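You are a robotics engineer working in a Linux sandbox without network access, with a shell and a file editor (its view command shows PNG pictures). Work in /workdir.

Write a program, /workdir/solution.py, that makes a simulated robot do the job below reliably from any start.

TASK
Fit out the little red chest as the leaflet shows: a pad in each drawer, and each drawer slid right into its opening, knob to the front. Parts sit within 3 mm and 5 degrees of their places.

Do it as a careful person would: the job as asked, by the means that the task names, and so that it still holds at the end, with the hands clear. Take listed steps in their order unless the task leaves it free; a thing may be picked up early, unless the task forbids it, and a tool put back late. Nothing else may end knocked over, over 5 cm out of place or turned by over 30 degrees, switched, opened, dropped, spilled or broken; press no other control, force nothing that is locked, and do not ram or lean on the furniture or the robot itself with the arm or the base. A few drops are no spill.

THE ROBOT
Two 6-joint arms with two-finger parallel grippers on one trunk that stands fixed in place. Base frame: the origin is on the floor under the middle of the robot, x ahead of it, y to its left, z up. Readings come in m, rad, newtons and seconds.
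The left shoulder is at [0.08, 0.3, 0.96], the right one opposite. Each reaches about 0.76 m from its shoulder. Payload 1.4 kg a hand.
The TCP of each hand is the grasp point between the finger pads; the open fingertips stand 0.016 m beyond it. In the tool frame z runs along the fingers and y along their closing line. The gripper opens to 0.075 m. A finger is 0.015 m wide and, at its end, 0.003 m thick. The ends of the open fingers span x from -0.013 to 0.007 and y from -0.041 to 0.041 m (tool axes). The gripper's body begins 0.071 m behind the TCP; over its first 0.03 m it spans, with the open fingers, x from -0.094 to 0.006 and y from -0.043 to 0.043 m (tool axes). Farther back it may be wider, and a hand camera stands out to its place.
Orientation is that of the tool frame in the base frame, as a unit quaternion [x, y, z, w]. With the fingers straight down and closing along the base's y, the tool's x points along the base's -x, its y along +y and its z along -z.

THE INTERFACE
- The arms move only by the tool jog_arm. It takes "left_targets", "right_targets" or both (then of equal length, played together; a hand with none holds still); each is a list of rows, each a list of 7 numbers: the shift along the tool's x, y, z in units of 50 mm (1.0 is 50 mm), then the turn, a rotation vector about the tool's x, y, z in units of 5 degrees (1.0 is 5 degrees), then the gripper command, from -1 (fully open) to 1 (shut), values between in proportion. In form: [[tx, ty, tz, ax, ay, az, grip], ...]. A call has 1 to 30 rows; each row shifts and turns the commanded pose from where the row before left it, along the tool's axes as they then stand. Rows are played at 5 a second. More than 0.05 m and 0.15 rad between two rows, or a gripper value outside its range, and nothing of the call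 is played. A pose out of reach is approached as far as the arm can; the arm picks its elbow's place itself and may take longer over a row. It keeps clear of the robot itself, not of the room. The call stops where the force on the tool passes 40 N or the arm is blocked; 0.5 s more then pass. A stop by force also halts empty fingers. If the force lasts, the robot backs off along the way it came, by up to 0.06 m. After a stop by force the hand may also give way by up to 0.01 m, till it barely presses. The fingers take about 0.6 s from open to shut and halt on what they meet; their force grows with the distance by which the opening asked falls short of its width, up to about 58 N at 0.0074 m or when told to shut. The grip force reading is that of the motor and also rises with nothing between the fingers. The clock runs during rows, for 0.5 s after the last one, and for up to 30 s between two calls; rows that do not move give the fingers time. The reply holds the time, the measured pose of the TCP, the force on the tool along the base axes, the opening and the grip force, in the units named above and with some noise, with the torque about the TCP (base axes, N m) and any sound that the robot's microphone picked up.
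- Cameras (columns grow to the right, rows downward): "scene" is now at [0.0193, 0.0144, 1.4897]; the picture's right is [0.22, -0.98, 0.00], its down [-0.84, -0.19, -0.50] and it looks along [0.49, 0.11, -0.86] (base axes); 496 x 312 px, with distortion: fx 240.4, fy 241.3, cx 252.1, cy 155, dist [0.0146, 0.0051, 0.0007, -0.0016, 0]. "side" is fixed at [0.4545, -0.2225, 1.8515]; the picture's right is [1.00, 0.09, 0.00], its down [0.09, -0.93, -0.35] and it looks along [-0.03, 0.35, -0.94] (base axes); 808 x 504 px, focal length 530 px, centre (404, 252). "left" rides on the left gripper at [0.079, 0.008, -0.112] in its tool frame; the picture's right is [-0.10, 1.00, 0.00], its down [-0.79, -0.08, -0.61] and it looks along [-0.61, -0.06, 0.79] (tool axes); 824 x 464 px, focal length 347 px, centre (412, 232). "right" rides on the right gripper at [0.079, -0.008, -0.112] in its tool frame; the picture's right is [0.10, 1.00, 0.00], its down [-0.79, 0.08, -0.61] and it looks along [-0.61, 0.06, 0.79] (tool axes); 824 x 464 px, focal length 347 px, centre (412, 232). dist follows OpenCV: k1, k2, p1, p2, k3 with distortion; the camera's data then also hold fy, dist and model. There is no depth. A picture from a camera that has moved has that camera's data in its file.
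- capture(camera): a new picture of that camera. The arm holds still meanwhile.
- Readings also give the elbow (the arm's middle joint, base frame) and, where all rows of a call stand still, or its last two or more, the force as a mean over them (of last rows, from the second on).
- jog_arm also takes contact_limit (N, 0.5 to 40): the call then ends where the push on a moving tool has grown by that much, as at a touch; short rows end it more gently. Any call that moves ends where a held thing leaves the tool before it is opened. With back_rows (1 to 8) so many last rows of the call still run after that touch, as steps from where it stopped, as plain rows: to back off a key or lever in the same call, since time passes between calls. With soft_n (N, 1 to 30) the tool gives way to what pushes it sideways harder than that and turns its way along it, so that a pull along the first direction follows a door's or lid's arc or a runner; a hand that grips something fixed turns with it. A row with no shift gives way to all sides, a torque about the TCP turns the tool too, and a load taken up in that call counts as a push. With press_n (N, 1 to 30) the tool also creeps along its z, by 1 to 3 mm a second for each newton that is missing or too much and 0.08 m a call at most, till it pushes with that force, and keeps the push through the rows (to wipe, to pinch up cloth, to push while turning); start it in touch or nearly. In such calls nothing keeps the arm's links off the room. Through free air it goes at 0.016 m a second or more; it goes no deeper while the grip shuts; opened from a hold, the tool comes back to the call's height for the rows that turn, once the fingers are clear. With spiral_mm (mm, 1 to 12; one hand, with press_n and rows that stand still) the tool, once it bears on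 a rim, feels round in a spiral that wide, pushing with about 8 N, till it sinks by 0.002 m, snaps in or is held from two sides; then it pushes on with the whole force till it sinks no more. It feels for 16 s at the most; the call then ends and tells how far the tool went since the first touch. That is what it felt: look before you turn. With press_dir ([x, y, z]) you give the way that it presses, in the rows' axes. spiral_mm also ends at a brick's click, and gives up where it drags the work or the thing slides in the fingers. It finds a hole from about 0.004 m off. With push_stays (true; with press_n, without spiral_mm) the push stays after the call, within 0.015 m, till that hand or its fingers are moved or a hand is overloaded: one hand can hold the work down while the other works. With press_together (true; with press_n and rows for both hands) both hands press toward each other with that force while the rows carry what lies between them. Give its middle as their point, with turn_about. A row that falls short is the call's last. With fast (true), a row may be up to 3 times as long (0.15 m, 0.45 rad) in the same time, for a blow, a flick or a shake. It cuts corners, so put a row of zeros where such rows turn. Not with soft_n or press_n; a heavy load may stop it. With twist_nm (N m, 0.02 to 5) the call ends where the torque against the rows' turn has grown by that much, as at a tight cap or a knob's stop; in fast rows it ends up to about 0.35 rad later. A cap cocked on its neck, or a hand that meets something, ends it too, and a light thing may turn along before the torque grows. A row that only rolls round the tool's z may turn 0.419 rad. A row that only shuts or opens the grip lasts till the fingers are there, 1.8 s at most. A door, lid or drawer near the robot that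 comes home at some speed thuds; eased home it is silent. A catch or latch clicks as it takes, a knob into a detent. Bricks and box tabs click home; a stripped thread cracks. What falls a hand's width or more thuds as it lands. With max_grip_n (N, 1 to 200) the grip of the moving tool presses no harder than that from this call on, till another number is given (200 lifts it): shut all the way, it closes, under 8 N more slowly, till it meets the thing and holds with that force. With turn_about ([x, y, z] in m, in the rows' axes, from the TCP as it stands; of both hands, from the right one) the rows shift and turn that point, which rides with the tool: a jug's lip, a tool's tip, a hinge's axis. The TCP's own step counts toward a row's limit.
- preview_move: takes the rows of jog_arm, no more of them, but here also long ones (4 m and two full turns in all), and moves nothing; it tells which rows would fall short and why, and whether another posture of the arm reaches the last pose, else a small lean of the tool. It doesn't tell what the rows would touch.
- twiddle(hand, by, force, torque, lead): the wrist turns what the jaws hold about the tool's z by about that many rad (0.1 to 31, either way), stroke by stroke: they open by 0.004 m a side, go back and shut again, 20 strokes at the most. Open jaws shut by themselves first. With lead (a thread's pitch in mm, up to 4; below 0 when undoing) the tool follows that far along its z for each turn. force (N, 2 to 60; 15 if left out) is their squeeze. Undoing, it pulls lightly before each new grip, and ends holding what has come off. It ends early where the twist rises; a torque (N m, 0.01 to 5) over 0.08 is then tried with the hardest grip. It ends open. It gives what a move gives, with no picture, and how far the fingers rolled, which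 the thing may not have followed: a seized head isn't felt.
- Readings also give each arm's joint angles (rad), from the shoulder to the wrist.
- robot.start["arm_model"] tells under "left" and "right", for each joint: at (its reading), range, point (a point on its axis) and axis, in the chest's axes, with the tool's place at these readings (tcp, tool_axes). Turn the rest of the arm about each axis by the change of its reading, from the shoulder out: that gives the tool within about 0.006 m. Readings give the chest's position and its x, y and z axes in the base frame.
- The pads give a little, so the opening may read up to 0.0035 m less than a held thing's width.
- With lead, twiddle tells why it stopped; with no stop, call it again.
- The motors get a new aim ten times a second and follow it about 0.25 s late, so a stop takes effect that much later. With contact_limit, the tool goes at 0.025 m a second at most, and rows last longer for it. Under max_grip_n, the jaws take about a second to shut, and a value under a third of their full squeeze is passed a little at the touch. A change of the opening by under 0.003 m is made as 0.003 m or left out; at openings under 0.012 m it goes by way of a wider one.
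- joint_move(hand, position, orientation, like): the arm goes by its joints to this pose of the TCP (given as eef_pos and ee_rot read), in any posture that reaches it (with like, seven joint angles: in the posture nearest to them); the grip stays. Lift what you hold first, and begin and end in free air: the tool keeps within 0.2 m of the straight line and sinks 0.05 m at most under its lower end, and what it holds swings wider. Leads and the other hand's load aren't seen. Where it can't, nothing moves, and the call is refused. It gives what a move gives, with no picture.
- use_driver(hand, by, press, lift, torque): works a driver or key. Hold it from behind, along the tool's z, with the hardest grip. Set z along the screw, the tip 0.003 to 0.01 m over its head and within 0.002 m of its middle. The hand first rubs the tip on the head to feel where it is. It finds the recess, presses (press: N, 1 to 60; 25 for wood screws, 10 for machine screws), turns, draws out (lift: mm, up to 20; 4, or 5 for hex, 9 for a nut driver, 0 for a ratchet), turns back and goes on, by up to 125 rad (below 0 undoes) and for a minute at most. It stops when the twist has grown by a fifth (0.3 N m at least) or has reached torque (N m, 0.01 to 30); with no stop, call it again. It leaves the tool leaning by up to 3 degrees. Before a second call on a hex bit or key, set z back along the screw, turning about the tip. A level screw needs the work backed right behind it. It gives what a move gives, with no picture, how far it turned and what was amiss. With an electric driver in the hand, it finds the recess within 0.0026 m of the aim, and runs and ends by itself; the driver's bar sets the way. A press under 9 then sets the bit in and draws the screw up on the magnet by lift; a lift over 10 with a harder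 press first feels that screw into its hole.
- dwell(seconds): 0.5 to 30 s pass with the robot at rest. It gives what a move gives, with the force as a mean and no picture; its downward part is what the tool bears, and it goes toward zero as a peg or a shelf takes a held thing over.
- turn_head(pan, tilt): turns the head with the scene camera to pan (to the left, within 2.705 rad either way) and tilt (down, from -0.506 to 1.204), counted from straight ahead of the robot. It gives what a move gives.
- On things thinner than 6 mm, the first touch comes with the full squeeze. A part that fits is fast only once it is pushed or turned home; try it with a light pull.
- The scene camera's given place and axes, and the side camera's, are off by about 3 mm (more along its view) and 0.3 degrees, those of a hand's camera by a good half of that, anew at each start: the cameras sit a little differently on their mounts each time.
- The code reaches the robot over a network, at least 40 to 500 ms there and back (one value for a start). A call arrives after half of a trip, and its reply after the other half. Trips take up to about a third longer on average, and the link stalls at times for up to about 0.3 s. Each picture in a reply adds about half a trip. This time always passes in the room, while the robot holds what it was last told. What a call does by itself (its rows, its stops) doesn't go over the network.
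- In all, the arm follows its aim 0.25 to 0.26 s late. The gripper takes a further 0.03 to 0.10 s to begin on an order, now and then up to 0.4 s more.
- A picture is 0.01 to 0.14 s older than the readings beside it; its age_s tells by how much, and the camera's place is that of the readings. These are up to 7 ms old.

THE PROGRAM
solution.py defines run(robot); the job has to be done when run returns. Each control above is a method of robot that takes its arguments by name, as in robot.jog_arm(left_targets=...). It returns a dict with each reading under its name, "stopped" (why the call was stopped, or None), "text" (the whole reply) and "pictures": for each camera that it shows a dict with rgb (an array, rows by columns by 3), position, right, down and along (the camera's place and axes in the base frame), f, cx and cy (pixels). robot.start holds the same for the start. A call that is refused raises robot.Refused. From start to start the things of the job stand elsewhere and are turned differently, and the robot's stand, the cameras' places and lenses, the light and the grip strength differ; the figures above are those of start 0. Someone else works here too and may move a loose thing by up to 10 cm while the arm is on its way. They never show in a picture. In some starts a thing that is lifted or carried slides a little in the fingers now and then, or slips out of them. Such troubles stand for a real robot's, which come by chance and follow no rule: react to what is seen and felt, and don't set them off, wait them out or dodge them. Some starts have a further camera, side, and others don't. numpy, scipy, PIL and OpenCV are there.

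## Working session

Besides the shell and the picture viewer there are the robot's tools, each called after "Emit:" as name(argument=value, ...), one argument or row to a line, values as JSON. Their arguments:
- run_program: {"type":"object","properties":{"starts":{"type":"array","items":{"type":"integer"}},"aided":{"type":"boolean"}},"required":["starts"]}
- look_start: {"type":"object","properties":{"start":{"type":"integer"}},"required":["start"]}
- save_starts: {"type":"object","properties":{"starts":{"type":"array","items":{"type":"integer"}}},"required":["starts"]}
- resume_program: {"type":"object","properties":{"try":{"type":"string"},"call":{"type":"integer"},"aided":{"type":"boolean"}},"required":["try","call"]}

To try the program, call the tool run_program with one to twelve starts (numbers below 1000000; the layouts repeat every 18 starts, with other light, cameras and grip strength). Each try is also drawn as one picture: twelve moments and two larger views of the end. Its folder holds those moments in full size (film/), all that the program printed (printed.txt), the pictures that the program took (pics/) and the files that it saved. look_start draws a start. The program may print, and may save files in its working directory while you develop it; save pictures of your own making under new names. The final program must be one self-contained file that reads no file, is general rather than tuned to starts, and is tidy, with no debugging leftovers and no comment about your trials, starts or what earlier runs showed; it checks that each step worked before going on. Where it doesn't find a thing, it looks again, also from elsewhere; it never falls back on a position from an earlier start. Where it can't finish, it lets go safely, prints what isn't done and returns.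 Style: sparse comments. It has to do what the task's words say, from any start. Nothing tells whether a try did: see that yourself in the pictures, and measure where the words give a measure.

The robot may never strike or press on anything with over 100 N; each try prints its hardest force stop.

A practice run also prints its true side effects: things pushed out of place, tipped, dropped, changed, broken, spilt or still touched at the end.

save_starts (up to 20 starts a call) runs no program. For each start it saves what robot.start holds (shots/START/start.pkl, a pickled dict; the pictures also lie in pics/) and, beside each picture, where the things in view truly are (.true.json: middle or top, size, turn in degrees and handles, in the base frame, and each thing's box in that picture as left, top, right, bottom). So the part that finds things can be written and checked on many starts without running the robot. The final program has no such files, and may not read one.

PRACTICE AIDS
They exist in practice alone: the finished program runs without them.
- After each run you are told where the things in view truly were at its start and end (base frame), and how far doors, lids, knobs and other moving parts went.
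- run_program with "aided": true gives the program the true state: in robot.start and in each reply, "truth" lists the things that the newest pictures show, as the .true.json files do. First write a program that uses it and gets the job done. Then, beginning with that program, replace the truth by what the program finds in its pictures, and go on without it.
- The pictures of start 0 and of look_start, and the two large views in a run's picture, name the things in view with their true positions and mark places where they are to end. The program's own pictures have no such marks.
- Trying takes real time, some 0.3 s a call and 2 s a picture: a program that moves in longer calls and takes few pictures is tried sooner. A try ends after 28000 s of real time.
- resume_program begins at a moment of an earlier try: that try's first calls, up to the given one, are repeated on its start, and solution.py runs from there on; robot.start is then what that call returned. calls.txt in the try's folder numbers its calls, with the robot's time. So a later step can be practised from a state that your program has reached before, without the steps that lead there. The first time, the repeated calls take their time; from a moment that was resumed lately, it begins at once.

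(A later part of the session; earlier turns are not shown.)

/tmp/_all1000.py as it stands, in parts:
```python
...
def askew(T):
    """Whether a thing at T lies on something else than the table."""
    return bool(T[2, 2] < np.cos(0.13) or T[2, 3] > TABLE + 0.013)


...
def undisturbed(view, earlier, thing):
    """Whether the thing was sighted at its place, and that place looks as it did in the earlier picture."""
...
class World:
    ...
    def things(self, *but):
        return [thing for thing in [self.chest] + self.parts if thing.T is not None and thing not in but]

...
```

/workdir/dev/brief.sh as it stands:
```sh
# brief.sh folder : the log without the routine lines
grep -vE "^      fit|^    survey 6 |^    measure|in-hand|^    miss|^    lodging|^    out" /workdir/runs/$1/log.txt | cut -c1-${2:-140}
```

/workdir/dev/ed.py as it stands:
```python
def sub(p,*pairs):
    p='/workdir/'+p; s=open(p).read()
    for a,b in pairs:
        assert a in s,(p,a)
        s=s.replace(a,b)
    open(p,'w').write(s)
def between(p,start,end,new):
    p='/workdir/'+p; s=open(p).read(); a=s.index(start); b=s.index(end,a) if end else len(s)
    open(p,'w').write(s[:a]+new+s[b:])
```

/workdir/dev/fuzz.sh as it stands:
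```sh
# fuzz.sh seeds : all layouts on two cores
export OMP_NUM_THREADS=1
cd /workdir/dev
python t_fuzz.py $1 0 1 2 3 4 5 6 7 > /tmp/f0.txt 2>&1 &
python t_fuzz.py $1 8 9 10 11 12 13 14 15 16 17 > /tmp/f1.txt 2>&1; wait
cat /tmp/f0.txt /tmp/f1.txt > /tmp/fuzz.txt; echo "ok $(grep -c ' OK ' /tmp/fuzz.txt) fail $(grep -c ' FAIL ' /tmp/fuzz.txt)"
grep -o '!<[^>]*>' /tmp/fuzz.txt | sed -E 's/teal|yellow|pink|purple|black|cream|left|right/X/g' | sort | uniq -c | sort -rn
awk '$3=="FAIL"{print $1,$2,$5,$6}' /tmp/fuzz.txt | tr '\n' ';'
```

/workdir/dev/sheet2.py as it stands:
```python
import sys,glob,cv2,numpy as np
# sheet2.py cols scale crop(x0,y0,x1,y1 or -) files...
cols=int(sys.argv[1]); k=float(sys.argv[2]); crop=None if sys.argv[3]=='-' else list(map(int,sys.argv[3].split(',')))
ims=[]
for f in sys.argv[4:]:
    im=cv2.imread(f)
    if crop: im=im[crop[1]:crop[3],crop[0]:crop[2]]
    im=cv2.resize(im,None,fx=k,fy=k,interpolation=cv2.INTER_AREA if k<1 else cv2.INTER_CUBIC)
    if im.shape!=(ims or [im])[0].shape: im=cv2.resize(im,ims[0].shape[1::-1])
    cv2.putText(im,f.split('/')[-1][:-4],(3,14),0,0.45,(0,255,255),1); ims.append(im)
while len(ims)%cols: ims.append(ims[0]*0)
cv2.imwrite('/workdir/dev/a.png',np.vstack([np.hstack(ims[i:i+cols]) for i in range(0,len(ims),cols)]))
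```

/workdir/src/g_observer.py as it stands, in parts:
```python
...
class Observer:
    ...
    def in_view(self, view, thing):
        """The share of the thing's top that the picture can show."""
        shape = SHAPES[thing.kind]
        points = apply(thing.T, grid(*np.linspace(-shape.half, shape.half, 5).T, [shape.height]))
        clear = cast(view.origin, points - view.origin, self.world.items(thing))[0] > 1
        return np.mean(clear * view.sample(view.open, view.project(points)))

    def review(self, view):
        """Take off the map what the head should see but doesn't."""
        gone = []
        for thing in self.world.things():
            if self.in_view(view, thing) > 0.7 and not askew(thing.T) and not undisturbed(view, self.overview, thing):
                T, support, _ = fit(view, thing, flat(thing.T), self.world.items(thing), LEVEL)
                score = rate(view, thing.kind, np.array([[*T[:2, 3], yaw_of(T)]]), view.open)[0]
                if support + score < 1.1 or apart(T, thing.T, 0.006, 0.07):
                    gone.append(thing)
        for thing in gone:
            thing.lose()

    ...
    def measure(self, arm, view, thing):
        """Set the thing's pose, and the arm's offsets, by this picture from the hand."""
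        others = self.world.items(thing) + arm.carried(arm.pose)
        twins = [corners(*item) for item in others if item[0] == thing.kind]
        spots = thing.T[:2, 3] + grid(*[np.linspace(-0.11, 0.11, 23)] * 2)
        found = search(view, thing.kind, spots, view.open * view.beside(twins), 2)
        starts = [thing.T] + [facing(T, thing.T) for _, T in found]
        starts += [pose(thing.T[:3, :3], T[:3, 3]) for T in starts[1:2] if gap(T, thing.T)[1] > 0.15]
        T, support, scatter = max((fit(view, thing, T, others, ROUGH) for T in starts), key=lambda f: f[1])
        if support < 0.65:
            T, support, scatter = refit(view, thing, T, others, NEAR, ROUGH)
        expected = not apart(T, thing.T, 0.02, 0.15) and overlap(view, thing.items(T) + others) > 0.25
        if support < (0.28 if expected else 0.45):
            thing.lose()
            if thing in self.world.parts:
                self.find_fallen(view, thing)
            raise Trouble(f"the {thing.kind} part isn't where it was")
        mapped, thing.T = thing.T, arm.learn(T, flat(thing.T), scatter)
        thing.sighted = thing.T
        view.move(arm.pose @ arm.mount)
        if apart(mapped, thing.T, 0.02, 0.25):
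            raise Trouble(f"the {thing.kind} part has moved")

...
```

View /workdir/dev/a.png

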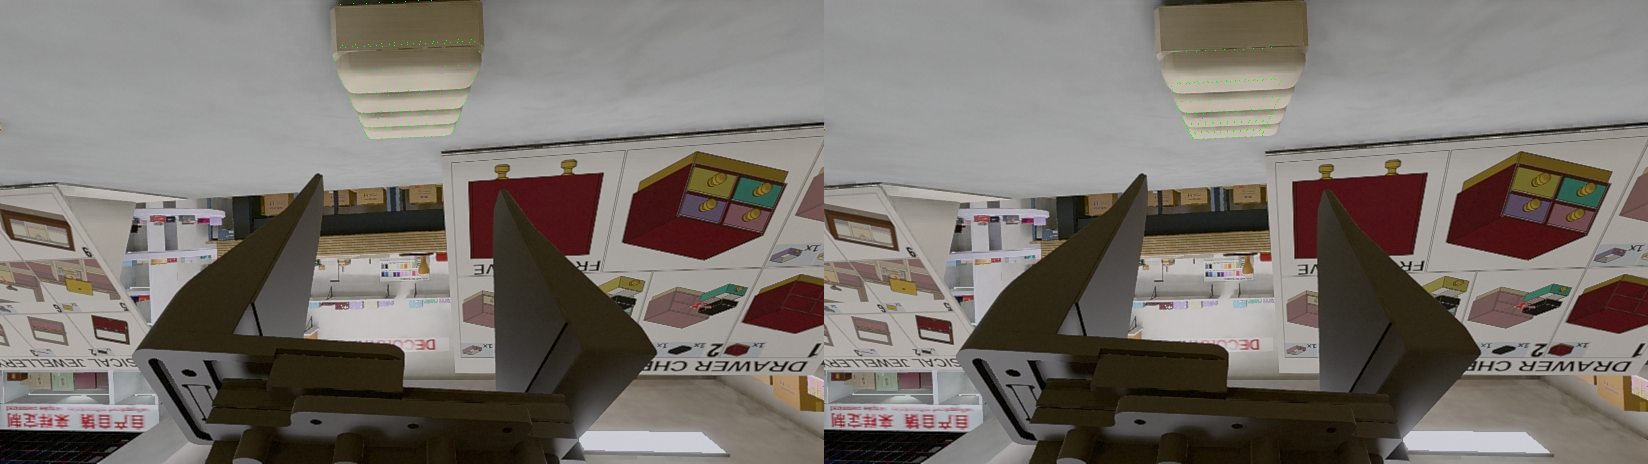

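```bash
cd /workdir/dev; cat > /tmp/e.py <<'EOF'
from ed import *
sub('src/g_observer.py',("""        T, support, scatter = max((fit(view, thing, T, others, ROUGH) for T in starts), key=lambda f: f[1])
""","""        fits = [fit(view, thing, T, others, ROUGH) for T in starts]
        T, support, scatter = max(fits, key=lambda f: f[1] - min(2 * gap(f[0], thing.T)[0], 0.08))
"""),
("""        gone = []
        for thing in self.world.things():
            if self.in_view(view, thing) > 0.7 and not askew(thing.T) and not undisturbed(view, self.overview, thing):
""","""        gone, earlier = [], None if self.stuck % 3 == 2 else self.overview
        for thing in self.world.things():
            if self.in_view(view, thing) > 0.7 and not askew(thing.T) and not undisturbed(view, earlier, thing):
"""))
EOF
PYTHONPATH=. python /tmp/e.py; bash brief.sh 029_start235 | head -90;  cat ../runs/029_start235/printed.txt
```

```text
cwd /workdir/runs/029_start235 [[0.539, 0.094, 0.785]]
    survey 7 chest None > (537,98,110) | chest(539,94,110 z45)
    survey 7 teal None > (373,-165,-96) | drawer(375,-169,-98 z15)
    survey 7 yellow None > (344,192,127) | drawer(346,188,126 z15)
    survey 7 pink None > (336,-46,-60) | drawer(337,-47,-59 z15)
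    survey 7 purple None > (309,365,-166) | drawer(312,361,-166 z15)
    survey 7 black None > (557,-172,42) | brooch(559,-175,41 z11)
    survey 7 black None > (507,251,84) | brooch(507,246,-96 z11)
    survey 7 cream None > (470,-24,93) | ring(471,-27,-87 z11)
    survey 7 cream None > (490,367,115) | ring(492,360,-67 z11)
   7 find_front 
    contrast 0.08360988 24 20
  15 pick right black (557,-172,42) g10
  30 fill right teal (373,-165,-96)
    survey 47 teal (378,-169,-97) > (384,-168,-98) | drawer(384,-170,-97 z15) brooch(384,-171,83 z14)
  47 push right (539,98,110) stroke 0 x1 hand 30 > (525,136,110)
  62 push left (522,137,110) stroke 3 x1 hand 36H > (484,123,110)
  74 push left (484,125,109) stroke 8 x1 hand 4 > (500,93,125)
  86 push right (499,93,126) stroke 2 x1 hand 34 > (474,118,142)
  99 push left (472,116,143) stroke 8 x1 hand 1 > (503,99,159)
 112 push left (504,98,160) stroke 5 x1 hand 13 > (499,67,-180)
 125 pick left black (507,251,84) g7
 138 put left (270,63,-1)
 156 pick right teal (384,-168,-98) g2
 165 put right (372,-178,-143)
 175 pick left teal (371,-179,-143) g0
 190 slide left cell 0 side 0 (501,67,179)
 243 poke left cell 0 style 0
 273 poke left cell 0 style 1
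 296 pick left black (270,63,-2) g7
   !! pick the black part has moved
 311 pick left black (345,53,6) g8
 332 fill left yellow (344,192,127)
 350 pick left yellow (350,197,127) g10
 361 put left (306,195,-31)
    survey 380 yellow (305,197,-31) > (313,204,-30) | brooch(313,198,149 z14) drawer(313,198,-31 z15)
 380 pick left yellow (313,204,-30) g0
 391 slide left cell 1 side 0 (497,60,179)
 446 poke left cell 1 style 0
 475 poke left cell 1 style 0
 501 pick left cream (490,367,115) g7
 511 fill left pink (336,-46,-60)
 528 pick left pink (341,-42,-59) g3
 540 put left (337,-39,169)
 558 pick left pink (339,-38,169) g1
 580 slide left cell 2 side 0 (497,56,179)
 632 poke left cell 2 style 1
 669 push right (495,52,179) stroke 11 x1 hand 26 > (490,84,-160)
    survey 683 chest (493,88,-161) > (500,91,-158) | chest(500,86,-159 z45)
 683 pick left cream (470,-24,93) g12
 700 fill left purple (309,365,-166)
 726 pick left purple (309,359,-166) g0
 743 slide left cell 3 side 0 (500,91,-158)
 788 poke left cell 3 style 0
end calls 816 clock 1483.3 real 2375
Looking again: the black part has moved
Looking again: no way to get a pad into the purple drawer
Looking again: no way to get a pad into the purple drawer
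Looking again: no way to get a pad into the purple drawer
Looking again: no way to get a pad into the purple drawer
Looking again: no way to get a pad into the purple drawer
Each drawer has its pad and is home
```

```bash
cd /workdir/dev; timeout 560 bash fuzz.sh 4
```

```text
ok 18 fail 0
     10 !<no way to get a pad into the X drawer>
      1 !<missed>
```

```bash
cd /workdir; cat solution.py; cat dev/inject.json; diff -r src src_bak029 | grep -c '^[<>]'; grep -n "poked\|knob_lead\|stuck % 3" src/*.py; ls runs | tail -3
```

```text
import sys
sys.path.insert(0,'/workdir/dev')
from harness import run
[]
39
src/c_view.py:303:def knob_lead(view, drawer, T, others):
src/e_world.py:47:        self.sighted, self.tamped, self.poked = None, 0, 0
src/g_observer.py:95:        gone, earlier = [], None if self.stuck % 3 == 2 else self.overview
src/g_observer.py:136:                if thing.kind in DRAWERS and knob_lead(view, thing, thing.T, world.items(thing)) < -0.05:
src/h_handler.py:41:        if thing.kind in DRAWERS and knob_lead(view, thing, thing.T, self.world.items(thing)) < -0.12:
src/h_handler.py:65:        if thing.kind in DRAWERS and knob_lead(view, thing, arm.pose @ arm.held, self.world.items()) < -0.12:
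src/h_handler.py:251:        world.drawers[cell].poked += 1
src/i_fitter.py:327:        elif ajar := [i for i, out in enumerate(world.out) if out > FLUSH and world.drawers[i].poked < 8]:
029_start245
029_start246
029_start248
```

Emit:
run_program(
  starts=[239,244,252,253,255,256,257,259,261,262,264,268],
  aided=true,
)

```text
start 239: the program ran to its end; ended at 1372 s after 589 calls; force stops 0; side effects: none; picture: runs/030_start239/film.png
truly, at the start (base frame, m): drawer chest case middle [0.436, 0.078, 0.785], turned 71.0 degrees; card drawer middle [0.257, -0.256, 0.755], turned -39.0 degrees; brooch pad middle [0.629, -0.04, 0.751], turned -109.0 degrees; card drawer middle [0.586, 0.133, 0.755], turned -110.0 degrees; brooch pad middle [0.501, -0.309, 0.751], turned -133.0 degrees; card drawer middle [0.307, -0.105, 0.755], turned -169.0 degrees; ring pad middle [0.712, 0.014, 0.751], turned -154.0 degrees; card drawer middle [0.655, 0.213, 0.755], turned -152.0 degrees; ring pad middle [0.521, -0.146, 0.751], turned -79.0 degrees; movement cover middle [0.166, -0.378, 0.756], turned -45.0 degrees; parts rest middle [0.184, -0.396, 0.747], turned -45.0 degrees; wing knob middle [0.216, -0.428, 0.759], turned -135.0 degrees
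truly, at the end (base frame, m): drawer chest case middle [0.487, 0.103, 0.785], turned -4.0 degrees; card drawer middle [0.457, 0.096, 0.775], turned -4.0 degrees; brooch pad middle [0.518, 0.098, 0.774], turned -4.0 degrees; card drawer middle [0.518, 0.091, 0.775], turned -4.0 degrees; brooch pad middle [0.458, 0.104, 0.774], turned 176.0 degrees; card drawer middle [0.456, 0.096, 0.81], turned -4.0 degrees; ring pad middle [0.517, 0.099, 0.809], turned -3.0 degrees; card drawer middle [0.517, 0.091, 0.81], turned -4.0 degrees; ring pad middle [0.457, 0.104, 0.809], turned 176.0 degrees; long divider middle [0.117, -0.456, 0.761], turned -45.0 degrees; short divider middle [0.085, -0.488, 0.761], turned -45.0 degrees; short divider middle [0.053, -0.52, 0.761], turned -45.0 degrees; divider rack middle [0.085, -0.488, 0.748], turned -135.0 degrees; wing knob middle [0.216, -0.428, 0.759], turned -135.0 degrees; movement cover middle [0.166, -0.378, 0.756], turned -45.0 degrees; parts rest middle [0.184, -0.396, 0.747], turned -45.0 degrees
Looking again: the purple part has moved
Each drawer has its pad and is home

start 244: the program ran to its end; ended at 1134 s after 549 calls; force stops 0; side effects: none; picture: runs/030_start244/film.png
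truly, at the start (base frame, m): drawer chest case middle [0.506, -0.088, 0.785], turned 61.0 degrees; card drawer middle [0.295, -0.412, 0.755], turned -95.0 degrees; brooch pad middle [0.482, 0.037, 0.751], turned -82.0 degrees; card drawer middle [0.22, -0.084, 0.755], turned -7.0 degrees; brooch pad middle [0.52, -0.384, 0.751], turned -78.0 degrees; card drawer middle [0.299, -0.233, 0.755], turned 132.0 degrees; ring pad middle [0.483, 0.153, 0.751], turned -96.0 degrees; card drawer middle [0.303, 0.068, 0.755], turned -56.0 degrees; ring pad middle [0.463, -0.276, 0.751], turned -59.0 degrees; movement cover middle [0.385, -0.6, 0.756], turned 0.0 degrees; leaflet middle [0.703, -0.167, 0.873], turned -91.0 degrees; parts rest middle [0.41, -0.6, 0.747], turned 0.0 degrees; wing knob middle [0.455, -0.6, 0.759], turned -90.0 degrees
truly, at the end (base frame, m): drawer chest case middle [0.491, -0.05, 0.785], turned 6.0 degrees; card drawer middle [0.461, -0.062, 0.775], turned 6.0 degrees; brooch pad middle [0.522, -0.049, 0.774], turned -174.0 degrees; card drawer middle [0.523, -0.056, 0.775], turned 6.0 degrees; brooch pad middle [0.461, -0.055, 0.774], turned 6.0 degrees; card drawer middle [0.462, -0.063, 0.81], turned 6.0 degrees; ring pad middle [0.522, -0.049, 0.809], turned -174.0 degrees; card drawer middle [0.523, -0.056, 0.81], turned 6.0 degrees; ring pad middle [0.462, -0.056, 0.809], turned -174.0 degrees; movement cover middle [0.385, -0.6, 0.756], turned 0.0 degrees; parts rest middle [0.41, -0.6, 0.747], turned 0.0 degrees; long divider middle [0.405, -0.69, 0.761], turned 0.0 degrees; wing knob middle [0.455, -0.6, 0.759], turned -90.0 degrees; short divider middle [0.405, -0.735, 0.761], turned 0.0 degrees; divider rack middle [0.405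, -0.735, 0.748], turned -90.0 degrees; short divider middle [0.405, -0.78, 0.761], turned 0.0 degrees
truly, parts that move: glue warmer heat switch turns from -7 (shut) to 7 (open) degrees: -7 at the start, -7 to -7 on the way, -7 at the end
Each drawer has its pad and is home

start 252: the program ran to its end; ended at 1593 s after 802 calls; force stops 0; side effects: none; picture: runs/030_start252/film.png
truly, at the start (base frame, m): drawer chest case middle [0.367, 0.091, 0.785], turned 116.0 degrees; card drawer middle [0.541, -0.148, 0.755], turned -27.0 degrees; brooch pad middle [0.445, 0.388, 0.751], turned -74.0 degrees; card drawer middle [0.435, 0.227, 0.755], turned -39.0 degrees; brooch pad middle [0.686, -0.019, 0.751], turned -12.0 degrees; card drawer middle [0.498, -0.016, 0.755], turned -42.0 degrees; ring pad middle [0.408, 0.479, 0.751], turned -34.0 degrees; card drawer middle [0.223, 0.267, 0.755], turned -82.0 degrees; ring pad middle [0.61, 0.102, 0.751], turned -67.0 degrees; leaflet middle [0.69, 0.389, 0.873], turned -44.0 degrees
truly, at the end (base frame, m): drawer chest case middle [0.354, 0.019, 0.785], turned 158.0 degrees; card drawer middle [0.385, 0.016, 0.775], turned 158.0 degrees; brooch pad middle [0.325, 0.033, 0.774], turned 158.0 degrees; card drawer middle [0.328, 0.039, 0.775], turned 158.0 degrees; brooch pad middle [0.383, 0.01, 0.774], turned 158.0 degrees; card drawer middle [0.385, 0.016, 0.81], turned 158.0 degrees; ring pad middle [0.326, 0.031, 0.809], turned -23.0 degrees; card drawer middle [0.329, 0.039, 0.81], turned 158.0 degrees; ring pad middle [0.382, 0.009, 0.809], turned -22.0 degrees
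Looking again: the yellow drawer missed its opening
Each drawer has its pad and is home

start 253: the program ran to its end; ended at 1249 s after 647 calls; force stops 0; side effects: none; picture: runs/030_start253/film.png
truly, at the start (base frame, m): drawer chest case middle [0.539, 0.094, 0.785], turned 110.0 degrees; card drawer middle [0.368, -0.168, 0.755], turned -98.0 degrees; brooch pad middle [0.507, 0.246, 0.751], turned -96.0 degrees; card drawer middle [0.352, 0.192, 0.755], turned 126.0 degrees; brooch pad middle [0.559, -0.175, 0.751], turned 41.0 degrees; card drawer middle [0.331, -0.051, 0.755], turned -59.0 degrees; ring pad middle [0.492, 0.36, 0.751], turned -67.0 degrees; card drawer middle [0.31, 0.368, 0.755], turned -166.0 degrees; ring pad middle [0.471, -0.027, 0.751], turned -87.0 degrees; movement cover middle [0.435, -0.4, 0.756], turned 0.0 degrees; long divider middle [0.455, -0.49, 0.761], turned 0.0 degrees; parts rest middle [0.46, -0.4, 0.747], turned 0.0 degrees; short divider middle [0.455, -0.535, 0.761], turned 0.0 degrees; wing knob middle [0.505, -0.4, 0.759], turned -90.0 degrees; divider rack middle [0.455, -0.535, 0.748], turned -90.0 degrees; short divider middle [0.455, -0.58, 0.761], turned 0.0 degrees
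truly, at the end (base frame, m): drawer chest case middle [0.438, 0.056, 0.785], turned 163.0 degrees; card drawer middle [0.469, 0.056, 0.775], turned 163.0 degrees; brooch pad middle [0.409, 0.067, 0.774], turned -17.0 degrees; card drawer middle [0.411, 0.074, 0.775], turned 163.0 degrees; brooch pad middle [0.466, 0.048, 0.774], turned -17.0 degrees; card drawer middle [0.469, 0.056, 0.81], turned 163.0 degrees; ring pad middle [0.409, 0.067, 0.809], turned 163.0 degrees; card drawer middle [0.411, 0.074, 0.81], turned 163.0 degrees; ring pad middle [0.467, 0.049, 0.809], turned 163.0 degrees; movement cover middle [0.435, -0.4, 0.756], turned 0.0 degrees; long divider middle [0.455, -0.49, 0.761], turned 0.0 degrees; short divider middle [0.455, -0.535, 0.761], turned 0.0 degrees; short divider middle [0.455, -0.58, 0.761], turned 0.0 degrees; divider rack middle [0.455, -0.535, 0.748], turned -90.0 degrees; parts rest middle [0.46, -0.4, 0.747], turned 0.0 degrees; wing knob middle [0.505, -0.4, 0.759], turned -90.0 degrees
Looking again: the purple drawer's knob is at its other end
Each drawer has its pad and is home

start 255: the program ran to its end; ended at 1446 s after 715 calls; force stops 0; side effects: none; picture: runs/030_start255/film.png
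truly, at the start (base frame, m): drawer chest case middle [0.41, 0.051, 0.785], turned 66.0 degrees; card drawer middle [0.24, -0.207, 0.755], turned -139.0 degrees; brooch pad middle [0.575, -0.03, 0.751], turned -165.0 degrees; card drawer middle [0.574, 0.116, 0.755], turned -119.0 degrees; brooch pad middle [0.38, -0.285, 0.751], turned -1.0 degrees; card drawer middle [0.309, -0.049, 0.755], turned -141.0 degrees; ring pad middle [0.721, 0.154, 0.751], turned 88.0 degrees; card drawer middle [0.599, 0.26, 0.755], turned -153.0 degrees; ring pad middle [0.436, -0.122, 0.751], turned -168.0 degrees; movement cover middle [0.166, -0.378, 0.756], turned -45.0 degrees; wing knob middle [0.216, -0.428, 0.759], turned -135.0 degrees; parts rest middle [0.184, -0.396, 0.747], turned -45.0 degrees; leaflet middle [0.672, -0.27, 0.873], turned -124.0 degrees; divider rack middle [0.085, -0.488, 0.748], turned -135.0 degrees
truly, at the end (base frame, m): drawer chest case middle [0.462, 0.035, 0.785], turned 7.0 degrees; card drawer middle [0.433, 0.022, 0.775], turned 7.0 degrees; brooch pad middle [0.492, 0.036, 0.774], turned 7.0 degrees; card drawer middle [0.493, 0.029, 0.775], turned 7.0 degrees; brooch pad middle [0.432, 0.03, 0.774], turned 8.0 degrees; card drawer middle [0.433, 0.021, 0.81], turned 8.0 degrees; ring pad middle [0.492, 0.038, 0.809], turned -173.0 degrees; card drawer middle [0.493, 0.03, 0.81], turned 7.0 degrees; ring pad middle [0.432, 0.029, 0.809], turned -172.0 degrees; long divider middle [0.117, -0.456, 0.761], turned -45.0 degrees; short divider middle [0.085, -0.488, 0.761], turned -45.0 degrees; short divider middle [0.053, -0.52, 0.761], turned -45.0 degrees; divider rack middle [0.085, -0.488, 0.748], turned -135.0 degrees; wing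 knob middle [0.216, -0.428, 0.759], turned -135.0 degrees; movement cover middle [0.166, -0.378, 0.756], turned -45.0 degrees; parts rest middle [0.184, -0.396, 0.747], turned -45.0 degrees
Looking again: the right arm was stopped: stopped in row 6 (right hand): the held thing left the tool; the commanded pose is now the measured one
Each drawer has its pad and is home

start 256: the program ran to its end; ended at 1117 s after 534 calls; force stops 0; side effects: none; picture: runs/030_start256/film.png
truly, at the start (base frame, m): drawer chest case middle [0.456, 0.033, 0.785], turned 66.0 degrees; card drawer middle [0.207, -0.177, 0.755], turned 36.0 degrees; brooch pad middle [0.648, 0.056, 0.751], turned -155.0 degrees; card drawer middle [0.515, 0.17, 0.755], turned -143.0 degrees; brooch pad middle [0.373, -0.305, 0.751], turned -137.0 degrees; card drawer middle [0.315, -0.083, 0.755], turned -141.0 degrees; ring pad middle [0.725, 0.182, 0.751], turned -115.0 degrees; card drawer middle [0.606, 0.237, 0.755], turned 35.0 degrees; ring pad middle [0.395, -0.182, 0.751], turned -111.0 degrees; movement cover middle [0.166, -0.378, 0.756], turned -45.0 degrees; parts rest middle [0.184, -0.396, 0.747], turned -45.0 degrees; wing knob middle [0.216, -0.428, 0.759], turned -135.0 degrees; long divider middle [0.117, -0.456, 0.761], turned -45.0 degrees; leaflet middle [0.708, -0.247, 0.873], turned -129.0 degrees
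truly, at the end (base frame, m): drawer chest case middle [0.455, 0.048, 0.785], turned 16.0 degrees; card drawer middle [0.428, 0.031, 0.775], turned 16.0 degrees; brooch pad middle [0.485, 0.055, 0.774], turned 16.0 degrees; card drawer middle [0.487, 0.047, 0.775], turned 16.0 degrees; brooch pad middle [0.427, 0.037, 0.774], turned 16.0 degrees; card drawer middle [0.428, 0.031, 0.81], turned 16.0 degrees; ring pad middle [0.485, 0.054, 0.809], turned -164.0 degrees; card drawer middle [0.487, 0.047, 0.81], turned 16.0 degrees; ring pad middle [0.426, 0.038, 0.809], turned -164.0 degrees; long divider middle [0.117, -0.456, 0.761], turned -45.0 degrees; short divider middle [0.085, -0.488, 0.761], turned -45.0 degrees; short divider middle [0.053, -0.52, 0.761], turned -45.0 degrees; divider rack middle [0.085, -0.488, 0.748], turned -135.0 degrees; wing knob middle [0.216, -0.428, 0.759], turned -135.0 degrees; movement cover middle [0.166, -0.378, 0.756], turned -45.0 degrees; parts rest middle [0.184, -0.396, 0.747], turned -45.0 degrees
Looking again: the teal drawer's knob is at its other end
Each drawer has its pad and is home

start 257: the program ran to its end; ended at 1613 s after 649 calls; force stops 0; side effects: none; picture: runs/030_start257/film.png
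truly, at the start (base frame, m): drawer chest case middle [0.436, 0.078, 0.785], turned 71.0 degrees; card drawer middle [0.257, -0.256, 0.755], turned -39.0 degrees; brooch pad middle [0.629, -0.04, 0.751], turned -109.0 degrees; card drawer middle [0.586, 0.133, 0.755], turned -110.0 degrees; brooch pad middle [0.501, -0.309, 0.751], turned -133.0 degrees; card drawer middle [0.307, -0.105, 0.755], turned -169.0 degrees; ring pad middle [0.712, 0.014, 0.751], turned -154.0 degrees; card drawer middle [0.655, 0.213, 0.755], turned -152.0 degrees; ring pad middle [0.521, -0.146, 0.751], turned -79.0 degrees; movement cover middle [0.166, -0.378, 0.756], turned -45.0 degrees; wing knob middle [0.216, -0.428, 0.759], turned -135.0 degrees; parts rest middle [0.184, -0.396, 0.747], turned -45.0 degrees; long divider middle [0.117, -0.456, 0.761], turned -45.0 degrees; short divider middle [0.085, -0.488, 0.761], turned -45.0 degrees; divider rack middle [0.085, -0.488, 0.748], turned -135.0 degrees
truly, at the end (base frame, m): drawer chest case middle [0.485, 0.035, 0.785], turned -5.0 degrees; card drawer middle [0.453, 0.028, 0.775], turned -5.0 degrees; brooch pad middle [0.515, 0.029, 0.774], turned -5.0 degrees; card drawer middle [0.515, 0.022, 0.775], turned -5.0 degrees; brooch pad middle [0.454, 0.036, 0.774], turned -5.0 degrees; card drawer middle [0.453, 0.027, 0.81], turned -6.0 degrees; ring pad middle [0.515, 0.03, 0.809], turned -5.0 degrees; card drawer middle [0.514, 0.022, 0.81], turned -5.0 degrees; ring pad middle [0.454, 0.034, 0.809], turned 174.0 degrees; long divider middle [0.117, -0.456, 0.761], turned -45.0 degrees; short divider middle [0.085, -0.488, 0.761], turned -45.0 degrees; short divider middle [0.053, -0.52, 0.761], turned -45.0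 degrees; divider rack middle [0.085, -0.488, 0.748], turned -135.0 degrees; wing knob middle [0.216, -0.428, 0.759], turned -135.0 degrees; movement cover middle [0.166, -0.378, 0.756], turned -45.0 degrees; parts rest middle [0.184, -0.396, 0.747], turned -45.0 degrees
Looking again: no way to handle the yellow part
Looking again: no way to handle the yellow part
Looking again: no way to handle the yellow part
Looking again: no way to handle the yellow part
Looking again: no way to handle the yellow part
Each drawer has its pad and is home

start 259: the program ran to its end; ended at 1466 s after 634 calls; force stops 0; side effects: none; picture: runs/030_start259/film.png
truly, at the start (base frame, m): drawer chest case middle [0.507, -0.064, 0.785], turned 93.0 degrees; card drawer middle [0.372, -0.304, 0.755], turned -91.0 degrees; brooch pad middle [0.55, 0.188, 0.751], turned -90.0 degrees; card drawer middle [0.335, 0.074, 0.755], turned -62.0 degrees; brooch pad middle [0.685, -0.311, 0.751], turned -78.0 degrees; card drawer middle [0.354, -0.179, 0.755], turned -133.0 degrees; ring pad middle [0.617, 0.277, 0.751], turned -87.0 degrees; card drawer middle [0.337, 0.25, 0.755], turned -89.0 degrees; ring pad middle [0.516, -0.199, 0.751], turned 69.0 degrees; movement cover middle [0.485, -0.5, 0.756], turned 0.0 degrees; parts rest middle [0.51, -0.5, 0.747], turned 0.0 degrees; long divider middle [0.505, -0.59, 0.761], turned 0.0 degrees; short divider middle [0.505, -0.635, 0.761], turned 0.0 degrees; wing knob middle [0.555, -0.5, 0.759], turned -90.0 degrees; divider rack middle [0.505, -0.635, 0.748], turned -90.0 degrees; short divider middle [0.505, -0.68, 0.761], turned 0.0 degrees
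truly, at the end (base frame, m): drawer chest case middle [0.44, -0.035, 0.785], turned 155.0 degrees; card drawer middle [0.471, -0.039, 0.775], turned 155.0 degrees; brooch pad middle [0.413, -0.02, 0.774], turned 155.0 degrees; card drawer middle [0.415, -0.014, 0.775], turned 155.0 degrees; brooch pad middle [0.468, -0.047, 0.774], turned 155.0 degrees; card drawer middle [0.472, -0.04, 0.81], turned 155.0 degrees; ring pad middle [0.412, -0.02, 0.809], turned 156.0 degrees; card drawer middle [0.415, -0.014, 0.81], turned 155.0 degrees; ring pad middle [0.468, -0.047, 0.809], turned -24.0 degrees; movement cover middle [0.485, -0.5, 0.756], turned 0.0 degrees; long divider middle [0.505, -0.59, 0.761], turned 0.0 degrees; parts rest middle [0.51, -0.5, 0.747], turned 0.0 degrees; short divider middle [0.505, -0.635, 0.761], turned 0.0 degrees
Looking again: can't find these parts: black
Looking again: can't find these parts: black
Each drawer has its pad and is home

start 261: the program ran to its end; ended at 918 s after 404 calls; force stops 0; side effects: none; picture: runs/030_start261/film.png
truly, at the start (base frame, m): drawer chest case middle [0.417, -0.238, 0.785], turned 52.0 degrees; card drawer middle [0.403, -0.553, 0.755], turned -77.0 degrees; brooch pad middle [0.564, -0.058, 0.751], turned -100.0 degrees; card drawer middle [0.368, -0.107, 0.755], turned -93.0 degrees; brooch pad middle [0.52, -0.553, 0.751], turned -149.0 degrees; card drawer middle [0.415, -0.409, 0.755], turned -140.0 degrees; ring pad middle [0.658, 0.022, 0.751], turned -101.0 degrees; card drawer middle [0.431, 0.013, 0.755], turned -93.0 degrees; ring pad middle [0.53, -0.366, 0.751], turned -99.0 degrees
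truly, at the end (base frame, m): drawer chest case middle [0.367, -0.146, 0.785], turned -7.0 degrees; card drawer middle [0.335, -0.152, 0.775], turned -7.0 degrees; brooch pad middle [0.398, -0.152, 0.774], turned -7.0 degrees; card drawer middle [0.397, -0.159, 0.775], turned -7.0 degrees; brooch pad middle [0.336, -0.145, 0.774], turned -7.0 degrees; card drawer middle [0.335, -0.152, 0.81], turned -7.0 degrees; ring pad middle [0.398, -0.152, 0.809], turned -6.0 degrees; card drawer middle [0.397, -0.159, 0.81], turned -6.0 degrees; ring pad middle [0.336, -0.145, 0.809], turned -7.0 degrees
Looking again: the chest part has moved
Each drawer has its pad and is home

start 262: the program ran to its end; ended at 1276 s after 638 calls; force stops 0; side effects: none; picture: runs/030_start262/film.png
truly, at the start (base frame, m): drawer chest case middle [0.506, -0.088, 0.785], turned 61.0 degrees; card drawer middle [0.295, -0.412, 0.755], turned -95.0 degrees; brooch pad middle [0.482, 0.037, 0.751], turned -82.0 degrees; card drawer middle [0.22, -0.084, 0.755], turned -7.0 degrees; brooch pad middle [0.52, -0.384, 0.751], turned -78.0 degrees; card drawer middle [0.299, -0.233, 0.755], turned 132.0 degrees; ring pad middle [0.483, 0.153, 0.751], turned -96.0 degrees; card drawer middle [0.303, 0.068, 0.755], turned -56.0 degrees; ring pad middle [0.463, -0.276, 0.751], turned -59.0 degrees; leaflet middle [0.703, -0.167, 0.873], turned -91.0 degrees
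truly, at the end (base frame, m): drawer chest case middle [0.455, -0.048, 0.785], turned 22.0 degrees; card drawer middle [0.431, -0.069, 0.775], turned 22.0 degrees; brooch pad middle [0.484, -0.04, 0.774], turned -159.0 degrees; card drawer middle [0.487, -0.046, 0.775], turned 21.0 degrees; brooch pad middle [0.429, -0.062, 0.774], turned 22.0 degrees; card drawer middle [0.43, -0.069, 0.81], turned 22.0 degrees; ring pad middle [0.484, -0.039, 0.809], turned -158.0 degrees; card drawer middle [0.487, -0.045, 0.81], turned 22.0 degrees; ring pad middle [0.428, -0.062, 0.809], turned -158.0 degrees; movement cover middle [0.385, -0.6, 0.756], turned 0.0 degrees; parts rest middle [0.41, -0.6, 0.747], turned 0.0 degrees; long divider middle [0.405, -0.69, 0.761], turned 0.0 degrees; wing knob middle [0.455, -0.6, 0.759], turned -90.0 degrees; short divider middle [0.405, -0.735, 0.761], turned 0.0 degrees; divider rack middle [0.405, -0.735, 0.748], turned -90.0 degrees; short divider middle [0.405, -0.78, 0.761], turned 0.0 degrees
Looking again: no way to get a pad into the yellow drawer
Looking again: no way to get a pad into the yellow drawer
Looking again: no way to get a pad into the yellow drawer
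Looking again: no way to get a pad into the yellow drawer
Looking again: no way to get a pad into the yellow drawer
Each drawer has its pad and is home

start 264: the program ran to its end; ended at 1604 s after 715 calls; force stops 0; side effects: none; picture: runs/030_start264/film.png
truly, at the start (base frame, m): drawer chest case middle [0.4, 0.041, 0.785], turned -53.0 degrees; card drawer middle [0.208, -0.135, 0.755], turned -138.0 degrees; brooch pad middle [0.629, -0.043, 0.751], turned 147.0 degrees; card drawer middle [0.524, 0.098, 0.755], turned -168.0 degrees; brooch pad middle [0.328, -0.222, 0.751], turned -70.0 degrees; card drawer middle [0.516, -0.123, 0.755], turned -141.0 degrees; ring pad middle [0.742, 0.042, 0.751], turned -119.0 degrees; card drawer middle [0.65, 0.219, 0.755], turned -163.0 degrees; ring pad middle [0.379, -0.118, 0.751], turned -149.0 degrees; movement cover middle [0.166, -0.378, 0.756], turned -45.0 degrees; parts rest middle [0.184, -0.396, 0.747], turned -45.0 degrees; wing knob middle [0.216, -0.428, 0.759], turned -135.0 degrees
truly, at the end (base frame, m): drawer chest case middle [0.444, 0.091, 0.785], turned -38.0 degrees; card drawer middle [0.414, 0.102, 0.775], turned -38.0 degrees; brooch pad middle [0.466, 0.07, 0.774], turned 143.0 degrees; card drawer middle [0.462, 0.064, 0.775], turned -37.0 degrees; brooch pad middle [0.419, 0.107, 0.774], turned -37.0 degrees; card drawer middle [0.414, 0.102, 0.81], turned -38.0 degrees; ring pad middle [0.468, 0.07, 0.809], turned -38.0 degrees; card drawer middle [0.463, 0.064, 0.81], turned -38.0 degrees; ring pad middle [0.419, 0.108, 0.809], turned 143.0 degrees; long divider middle [0.117, -0.456, 0.761], turned -45.0 degrees; short divider middle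 [0.085, -0.488, 0.761], turned -45.0 degrees; short divider middle [0.053, -0.52, 0.761], turned -45.0 degrees; wing knob middle [0.216, -0.428, 0.759], turned -135.0 degrees; divider rack middle [0.085, -0.488, 0.748], turned -135.0 degrees; movement cover middle [0.166, -0.378, 0.756], turned -45.0 degrees; parts rest middle [0.184, -0.396, 0.747], turned -45.0 degrees
Looking again: the right arm was stopped: stopped in row 3 (right hand): the held thing left the tool; the commanded pose is now the measured one
Looking again: the pink drawer missed its opening
Looking again: the purple drawer's knob is at its other end
Looking again: the purple part isn't held as it should be
Each drawer has its pad and is home

start 268: the program ran to its end; ended at 1004 s after 449 calls; force stops 0; side effects: none; picture: runs/030_start268/film.png
truly, at the start (base frame, m): drawer chest case middle [0.543, -0.002, 0.785], turned -79.0 degrees; card drawer middle [0.393, -0.301, 0.755], turned -61.0 degrees; brooch pad middle [0.496, 0.193, 0.751], turned 93.0 degrees; card drawer middle [0.285, 0.114, 0.755], turned -85.0 degrees; brooch pad middle [0.577, -0.312, 0.751], turned -81.0 degrees; card drawer middle [0.295, -0.104, 0.755], turned -84.0 degrees; ring pad middle [0.571, 0.272, 0.751], turned -85.0 degrees; card drawer middle [0.298, 0.198, 0.755], turned -83.0 degrees; ring pad middle [0.529, -0.144, 0.751], turned -87.0 degrees
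truly, at the end (base frame, m): drawer chest case middle [0.55, 0.003, 0.785], turned -80.0 degrees; card drawer middle [0.534, 0.032, 0.775], turned -79.0 degrees; brooch pad middle [0.552, -0.028, 0.774], turned 99.0 degrees; card drawer middle [0.545, -0.029, 0.775], turned -80.0 degrees; brooch pad middle [0.541, 0.033, 0.774], turned -79.0 degrees; card drawer middle [0.535, 0.031, 0.81], turned -80.0 degrees; ring pad middle [0.553, -0.027, 0.809], turned 100.0 degrees; card drawer middle [0.546, -0.029, 0.81], turned -80.0 degrees; ring pad middle [0.542, 0.033, 0.809], turned -80.0 degrees; movement cover middle [0.435, -0.5, 0.756], turned 0.0 degrees; long divider middle [0.455, -0.59, 0.761], turned 0.0 degrees; parts rest middle [0.46, -0.5, 0.747], turned 0.0 degrees; short divider middle [0.455, -0.635, 0.761], turned 0.0 degrees; divider rack middle [0.455, -0.635, 0.748], turned -90.0 degrees; short divider middle [0.455, -0.68, 0.761], turned 0.0 degrees; wing knob middle [0.505, -0.5, 0.759], turned -90.0 degrees
Looking again: the fingers met something at the cream part
Looking again: the fingers met something at the cream part
Each drawer has its pad and is home
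```

```bash
cd /workdir/dev; ls ../runs/030_start268 | grep -v "^[vf]0"; bash brief.sh 030_start257 | tail -n +12 | head -60; echo ----; bash brief.sh 030_start262 | tail -n +11 | head -45
```

```text
calls.txt
film
film.png
log.txt
pics
printed.txt
solution.py
 108 push left (433,77,70) stroke 10 x1 hand 1 > (460,61,49)
 122 push left (460,61,50) stroke 7 x2 hand 33 > (402,22,18)
 147 push right (403,21,18) stroke 1 x2 hand 22 > (473,23,-14)
 162 pick right yellow (408,-78,-80) g0
 171 put right (407,-248,-78)
 184 pick left teal (263,-249,-39) g8
 206 put left (277,-251,17)
 218 pick right teal (277,-251,17) g2
 229 put right (311,-363,-151)
 242 pick right teal (310,-363,-151) g0
 251 slide right cell 0 side 0 (473,22,-12)
 274 poke right cell 0 style 0
 293 pick right black (626,-81,88) g10
 304 fill right yellow (407,-249,-78)
    survey 322 yellow (412,-249,-78) > (418,-246,-77) | brooch(420,-243,-77 z14) drawer(420,-244,-77 z15)
 322 pick right cream (520,-148,101) g8
 333 put right (444,-365,65)
 345 pick right yellow (418,-246,-77) g1
 355 slide right cell 1 side 0 (479,28,-7)
 379 poke right cell 1 style 1
 396 pick right cream (444,-365,65) g7
 409 fill right pink (307,-115,-168)
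 425 pick left pink (308,-120,-169) g0
 438 put left (347,-195,-152)
 450 pick right pink (347,-194,-151) g0
 459 slide right cell 2 side 0 (480,30,-6)
 481 poke right cell 2 style 0
 499 poke right cell 1 style 1
 519 pick left cream (598,115,33) g10
 534 fill left purple (653,201,-153)
 549 drag left purple (651,207,-152)>(643,178,-152)  lean 0.6
    survey 568 purple (643,178,-152) > (643,189,-153) | ring(649,192,-153 z14) drawer(649,193,-153 z15)
 568 pick left purple (643,189,-153) g1
 581 put left (389,-216,-116)
    survey 596 purple (389,-218,-116) > (392,-211,-113) | ring(395,-212,-116 z14) drawer(395,-212,-116 z15)
 596 pick right purple (392,-211,-113) g1
 605 slide right cell 3 side 1 (481,31,-6)
 629 poke right cell 3 style 1
end calls 649 clock 1612.1 real 2271
----
   7 find_front 
    contrast 0.10837412 24 20
  15 pick right black (521,-384,102) g9
  27 fill right teal (301,-411,-94)
  45 drag left yellow (224,-75,-5)>(247,-56,-5)  lean 0.4
    survey 69 yellow (247,-56,-5) > (237,-67,0) | drawer(237,-70,0 z15)
    survey 69 purple (309,73,-55) > (269,41,-55) | drawer(271,37,-56 z15)
  69 drag right yellow (237,-67,0)>(258,-88,0)  lean 0.2
  88 push left (507,-88,62) stroke 6 x1 hand 20 > (488,-123,62)
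 102 push left (491,-120,62) stroke 10 x1 hand 1 > (516,-140,42)
    survey 116 chest (514,-140,41) > (519,-147,40) | chest(516,-148,40 z45)
 116 push right (519,-147,40) stroke 3 x1 hand 37H > (494,-116,40)
      play 122 21 lag [-16.   6.  -8.] at [ 528. -150.  833.] q3 1.55
    survey 127 chest (494,-116,40) > (488,-112,44) | chest(485,-114,44 z45)
 127 push right (488,-112,44) stroke 4 x1 hand 27 > (471,-86,23)
    survey 139 cream (466,-275,121) > (452,-267,119) | ring(449,-268,-61 z11)
 139 push right (471,-85,23) stroke 4 x1 hand 0 > (464,-54,3)
    survey 153 chest (461,-53,3) > (457,-48,6) | chest(455,-50,5 z45)
 153 pick right teal (307,-412,-94) g5
 162 put right (307,-402,-154)
    survey 172 teal (307,-402,-154) > (313,-396,-154) | drawer(312,-396,-154 z15) brooch(312,-395,-154 z14)
 172 pick right teal (313,-396,-154) g0
 181 slide right cell 0 side 1 (457,-48,6)
 201 poke right cell 0 style 0
 217 poke right cell 0 style 0
    survey 232 black (485,39,98) > (485,45,90) | brooch(483,43,-89 z11)
 242 push left (456,-27,-3) stroke 11 x1 hand 16 > (460,-59,17)
    survey 258 chest (460,-58,19) > (465,-64,20) | chest(462,-66,20 z45)
 258 pick left black (485,45,90) g12
 271 fill left yellow (258,-88,0)
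 298 pick right yellow (259,-91,4) g0
 308 slide right cell 1 side 1 (465,-64,20)
 346 poke right cell 1 style 0
 362 poke right cell 1 style 0
 378 pick right cream (452,-267,119) g9
 389 fill right pink (294,-237,131)
    survey 403 pink (291,-239,129) > (285,-237,130) | drawer(286,-238,129 z15) ring(287,-238,-51 z14)
 403 pick right pink (285,-237,130) g12
 412 put right (312,-217,3)
 428 pick right pink (311,-217,3) g0
 438 slide right cell 2 side 1 (457,-57,22)
 463 poke right cell 2 style 0
 484 pick left cream (487,158,84) g7
 495 fill left purple (269,41,-55)
 526 pick left purple (275,44,-56) g9
```

```bash
cd /workdir/dev; bash brief.sh 030_start259 | head -50; echo ----; grep -v "^      fit" ../runs/030_start268/log.txt | grep -B4 -A6 "fingers met" | cut -c1-170
```

```text
cwd /workdir/runs/030_start259 [[0.507, -0.064, 0.785]]
  12 seek yellow last (346,74,-63)
  15 seek black last None
    survey 38 chest None > (512,-68,94) | chest(507,-64,93 z45)
    survey 38 teal None > (384,-309,-93) | drawer(379,-304,-91 z15)
    survey 38 yellow None > (342,72,-65) | drawer(342,78,-62 z15)
    survey 38 pink None > (365,-188,-133) | drawer(359,-184,-133 z15)
    survey 38 purple None > (347,248,-89) | drawer(344,250,-89 z15)
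    survey 38 black None > (689,-315,101) | brooch(685,-311,-78 z11)
    survey 38 cream None > (521,-203,70) | ring(516,-199,69 z11)
    survey 38 cream None > (619,271,90) | ring(617,277,-87 z11)
  49 seek black last (620,70,0)
    survey 73 yellow (342,72,-65) > (346,76,-64) | drawer(342,78,-62 z15)
    survey 73 pink (365,-188,-133) > (365,-188,-132) | drawer(359,-184,-133 z15)
  85 seek black last (620,70,0)
    survey 105 yellow (346,76,-64) > (346,74,-64) | drawer(342,78,-62 z15)
    survey 105 pink (365,-188,-132) > (365,-188,-133) | drawer(359,-184,-133 z15)
    survey 105 black None > (558,188,87) | brooch(550,188,-90 z11)
 105 find_front 
    contrast 0.14077437 24 20
    survey 115 yellow (346,74,-64) > (346,75,-62) | drawer(342,78,-62 z15)
    survey 115 pink (365,-188,-133) > (365,-188,-133) | drawer(359,-184,-133 z15)
    survey 115 cream (619,271,90) > (624,271,91) | ring(617,277,-87 z11)
 115 pick right black (689,-315,101) g10
 129 fill right teal (384,-309,-93)
    survey 148 yellow (346,75,-62) > (346,75,-64) | drawer(342,78,-62 z15)
    survey 148 pink (365,-188,-133) > (364,-188,-132) | drawer(359,-184,-133 z15)
 148 pick right cream (521,-203,70) g7
 157 put right (450,-394,109)
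    survey 169 yellow (346,75,-64) > (347,76,-63) | drawer(342,78,-62 z15)
    survey 169 pink (364,-188,-132) > (365,-188,-131) | drawer(359,-184,-133 z15)
 169 push left (512,-68,93) stroke 8 x1 hand 4 > (518,-102,109)
    survey 184 yellow (347,76,-63) > (346,75,-63) | drawer(342,78,-62 z15)
 184 push right (517,-103,110) stroke 2 x2 hand 34 > (476,-47,142)
    survey 199 yellow (346,75,-63) > (347,75,-64) | drawer(342,78,-62 z15)
    survey 199 pink (365,-188,-131) > (365,-188,-132) | drawer(359,-184,-133 z15)
 199 push right (478,-48,141) stroke 2 x1 hand 34 > (447,-30,157)
    survey 215 yellow (347,75,-64) > (347,76,-62) | drawer(342,78,-62 z15)
    survey 215 pink (365,-188,-132) > (365,-188,-133) | drawer(359,-184,-133 z15)
 215 pick right teal (388,-308,-92) g0
 224 put right (418,174,-27)
 245 seek yellow last (347,76,-62)
 248 seek black last (558,188,87)
    survey 251 yellow (347,76,-62) > (339,79,-62) | drawer(342,78,-62 z15)
    survey 251 pink (365,-188,-133) > (364,-189,-131) | drawer(359,-184,-133 z15)
    survey 251 black (558,188,87) > (552,189,90) | brooch(550,188,-90 z11)
 251 pick left teal (418,175,-27) g0
 266 slide left cell 0 side 0 (447,-30,156)
    survey 292 yellow (339,79,-62) > (347,76,-64) | drawer(342,78,-62 z15)
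    survey 292 pink (364,-189,-131) > (365,-189,-134) | drawer(359,-184,-133 z15)
----
    measure 184 cream [0.7 0.7 0.2] (533,-154,93) > (529,-153,93) | ring(529,-144,-87 z11)
 192 put right (481,-179,17)
 202 pick right cream (482,-179,17) g2
    measure 206 cream [0.74 0.74 0.09] (482,-179,17) > (481,-177,18) | ring(483,-168,-162 z11)
   !! pick the fingers met something at the cream part
 213 pick right cream (481,-177,18) g2
    measure 217 cream [0.73 0.72 0.16] (481,-177,18) > (480,-177,18) | ring(483,-168,-162 z11)
   !! pick the fingers met something at the cream part
 226 pick right cream (480,-177,18) g9
    measure 229 cream [0.67 0.68 0.19] (480,-177,18) > (483,-179,18) | ring(483,-168,-162 z11)
 238 fill right pink (302,-113,-83)
    measure 240 pink [0.76 0.76 0.42] (302,-113,-83) > (300,-110,-84) | drawer(302,-103,-84 z15)
      in-hand error [ 1.  -0.1 -0.8] tilt est 11 true 11
      in-hand error [ 2.5  1.8 -2. ] tilt est 11 true 11
```

```bash
cd /workdir/dev; ls ../runs/030_start259/pics/*scene.png | head -5; python sheet2.py 2 1.6 - $(ls ../runs/030_start259/pics/*scene.png | sed -n '2p;3p') ; cp a.png /tmp/b.png; sed -n '/^ 202 pick/,/^ 226/p' ../runs/030_start268/log.txt; sed -n '207,213p' ../runs/030_start268/calls.txt | cut -c1-200
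```

```text
../runs/030_start259/pics/000_scene.png
../runs/030_start259/pics/008_scene.png
../runs/030_start259/pics/011_scene.png
../runs/030_start259/pics/013_scene.png
../runs/030_start259/pics/015_scene.png
 202 pick right cream (482,-179,17) g2
    measure 206 cream [0.74 0.74 0.09] (482,-179,17) > (481,-177,18) | ring(483,-168,-162 z11)
   !! pick the fingers met something at the cream part
 213 pick right cream (481,-177,18) g2
    measure 217 cream [0.73 0.72 0.16] (481,-177,18) > (480,-177,18) | ring(483,-168,-162 z11)
   !! pick the fingers met something at the cream part
 226 pick right cream (480,-177,18) g9
207 479.6 s jog_arm
208 481.6 s jog_arm
209 488.6 s jog_arm
210 490.0 s jog_arm
211 491.0 s joint_move
212 492.3 s turn_head
213 492.6 s capture
```

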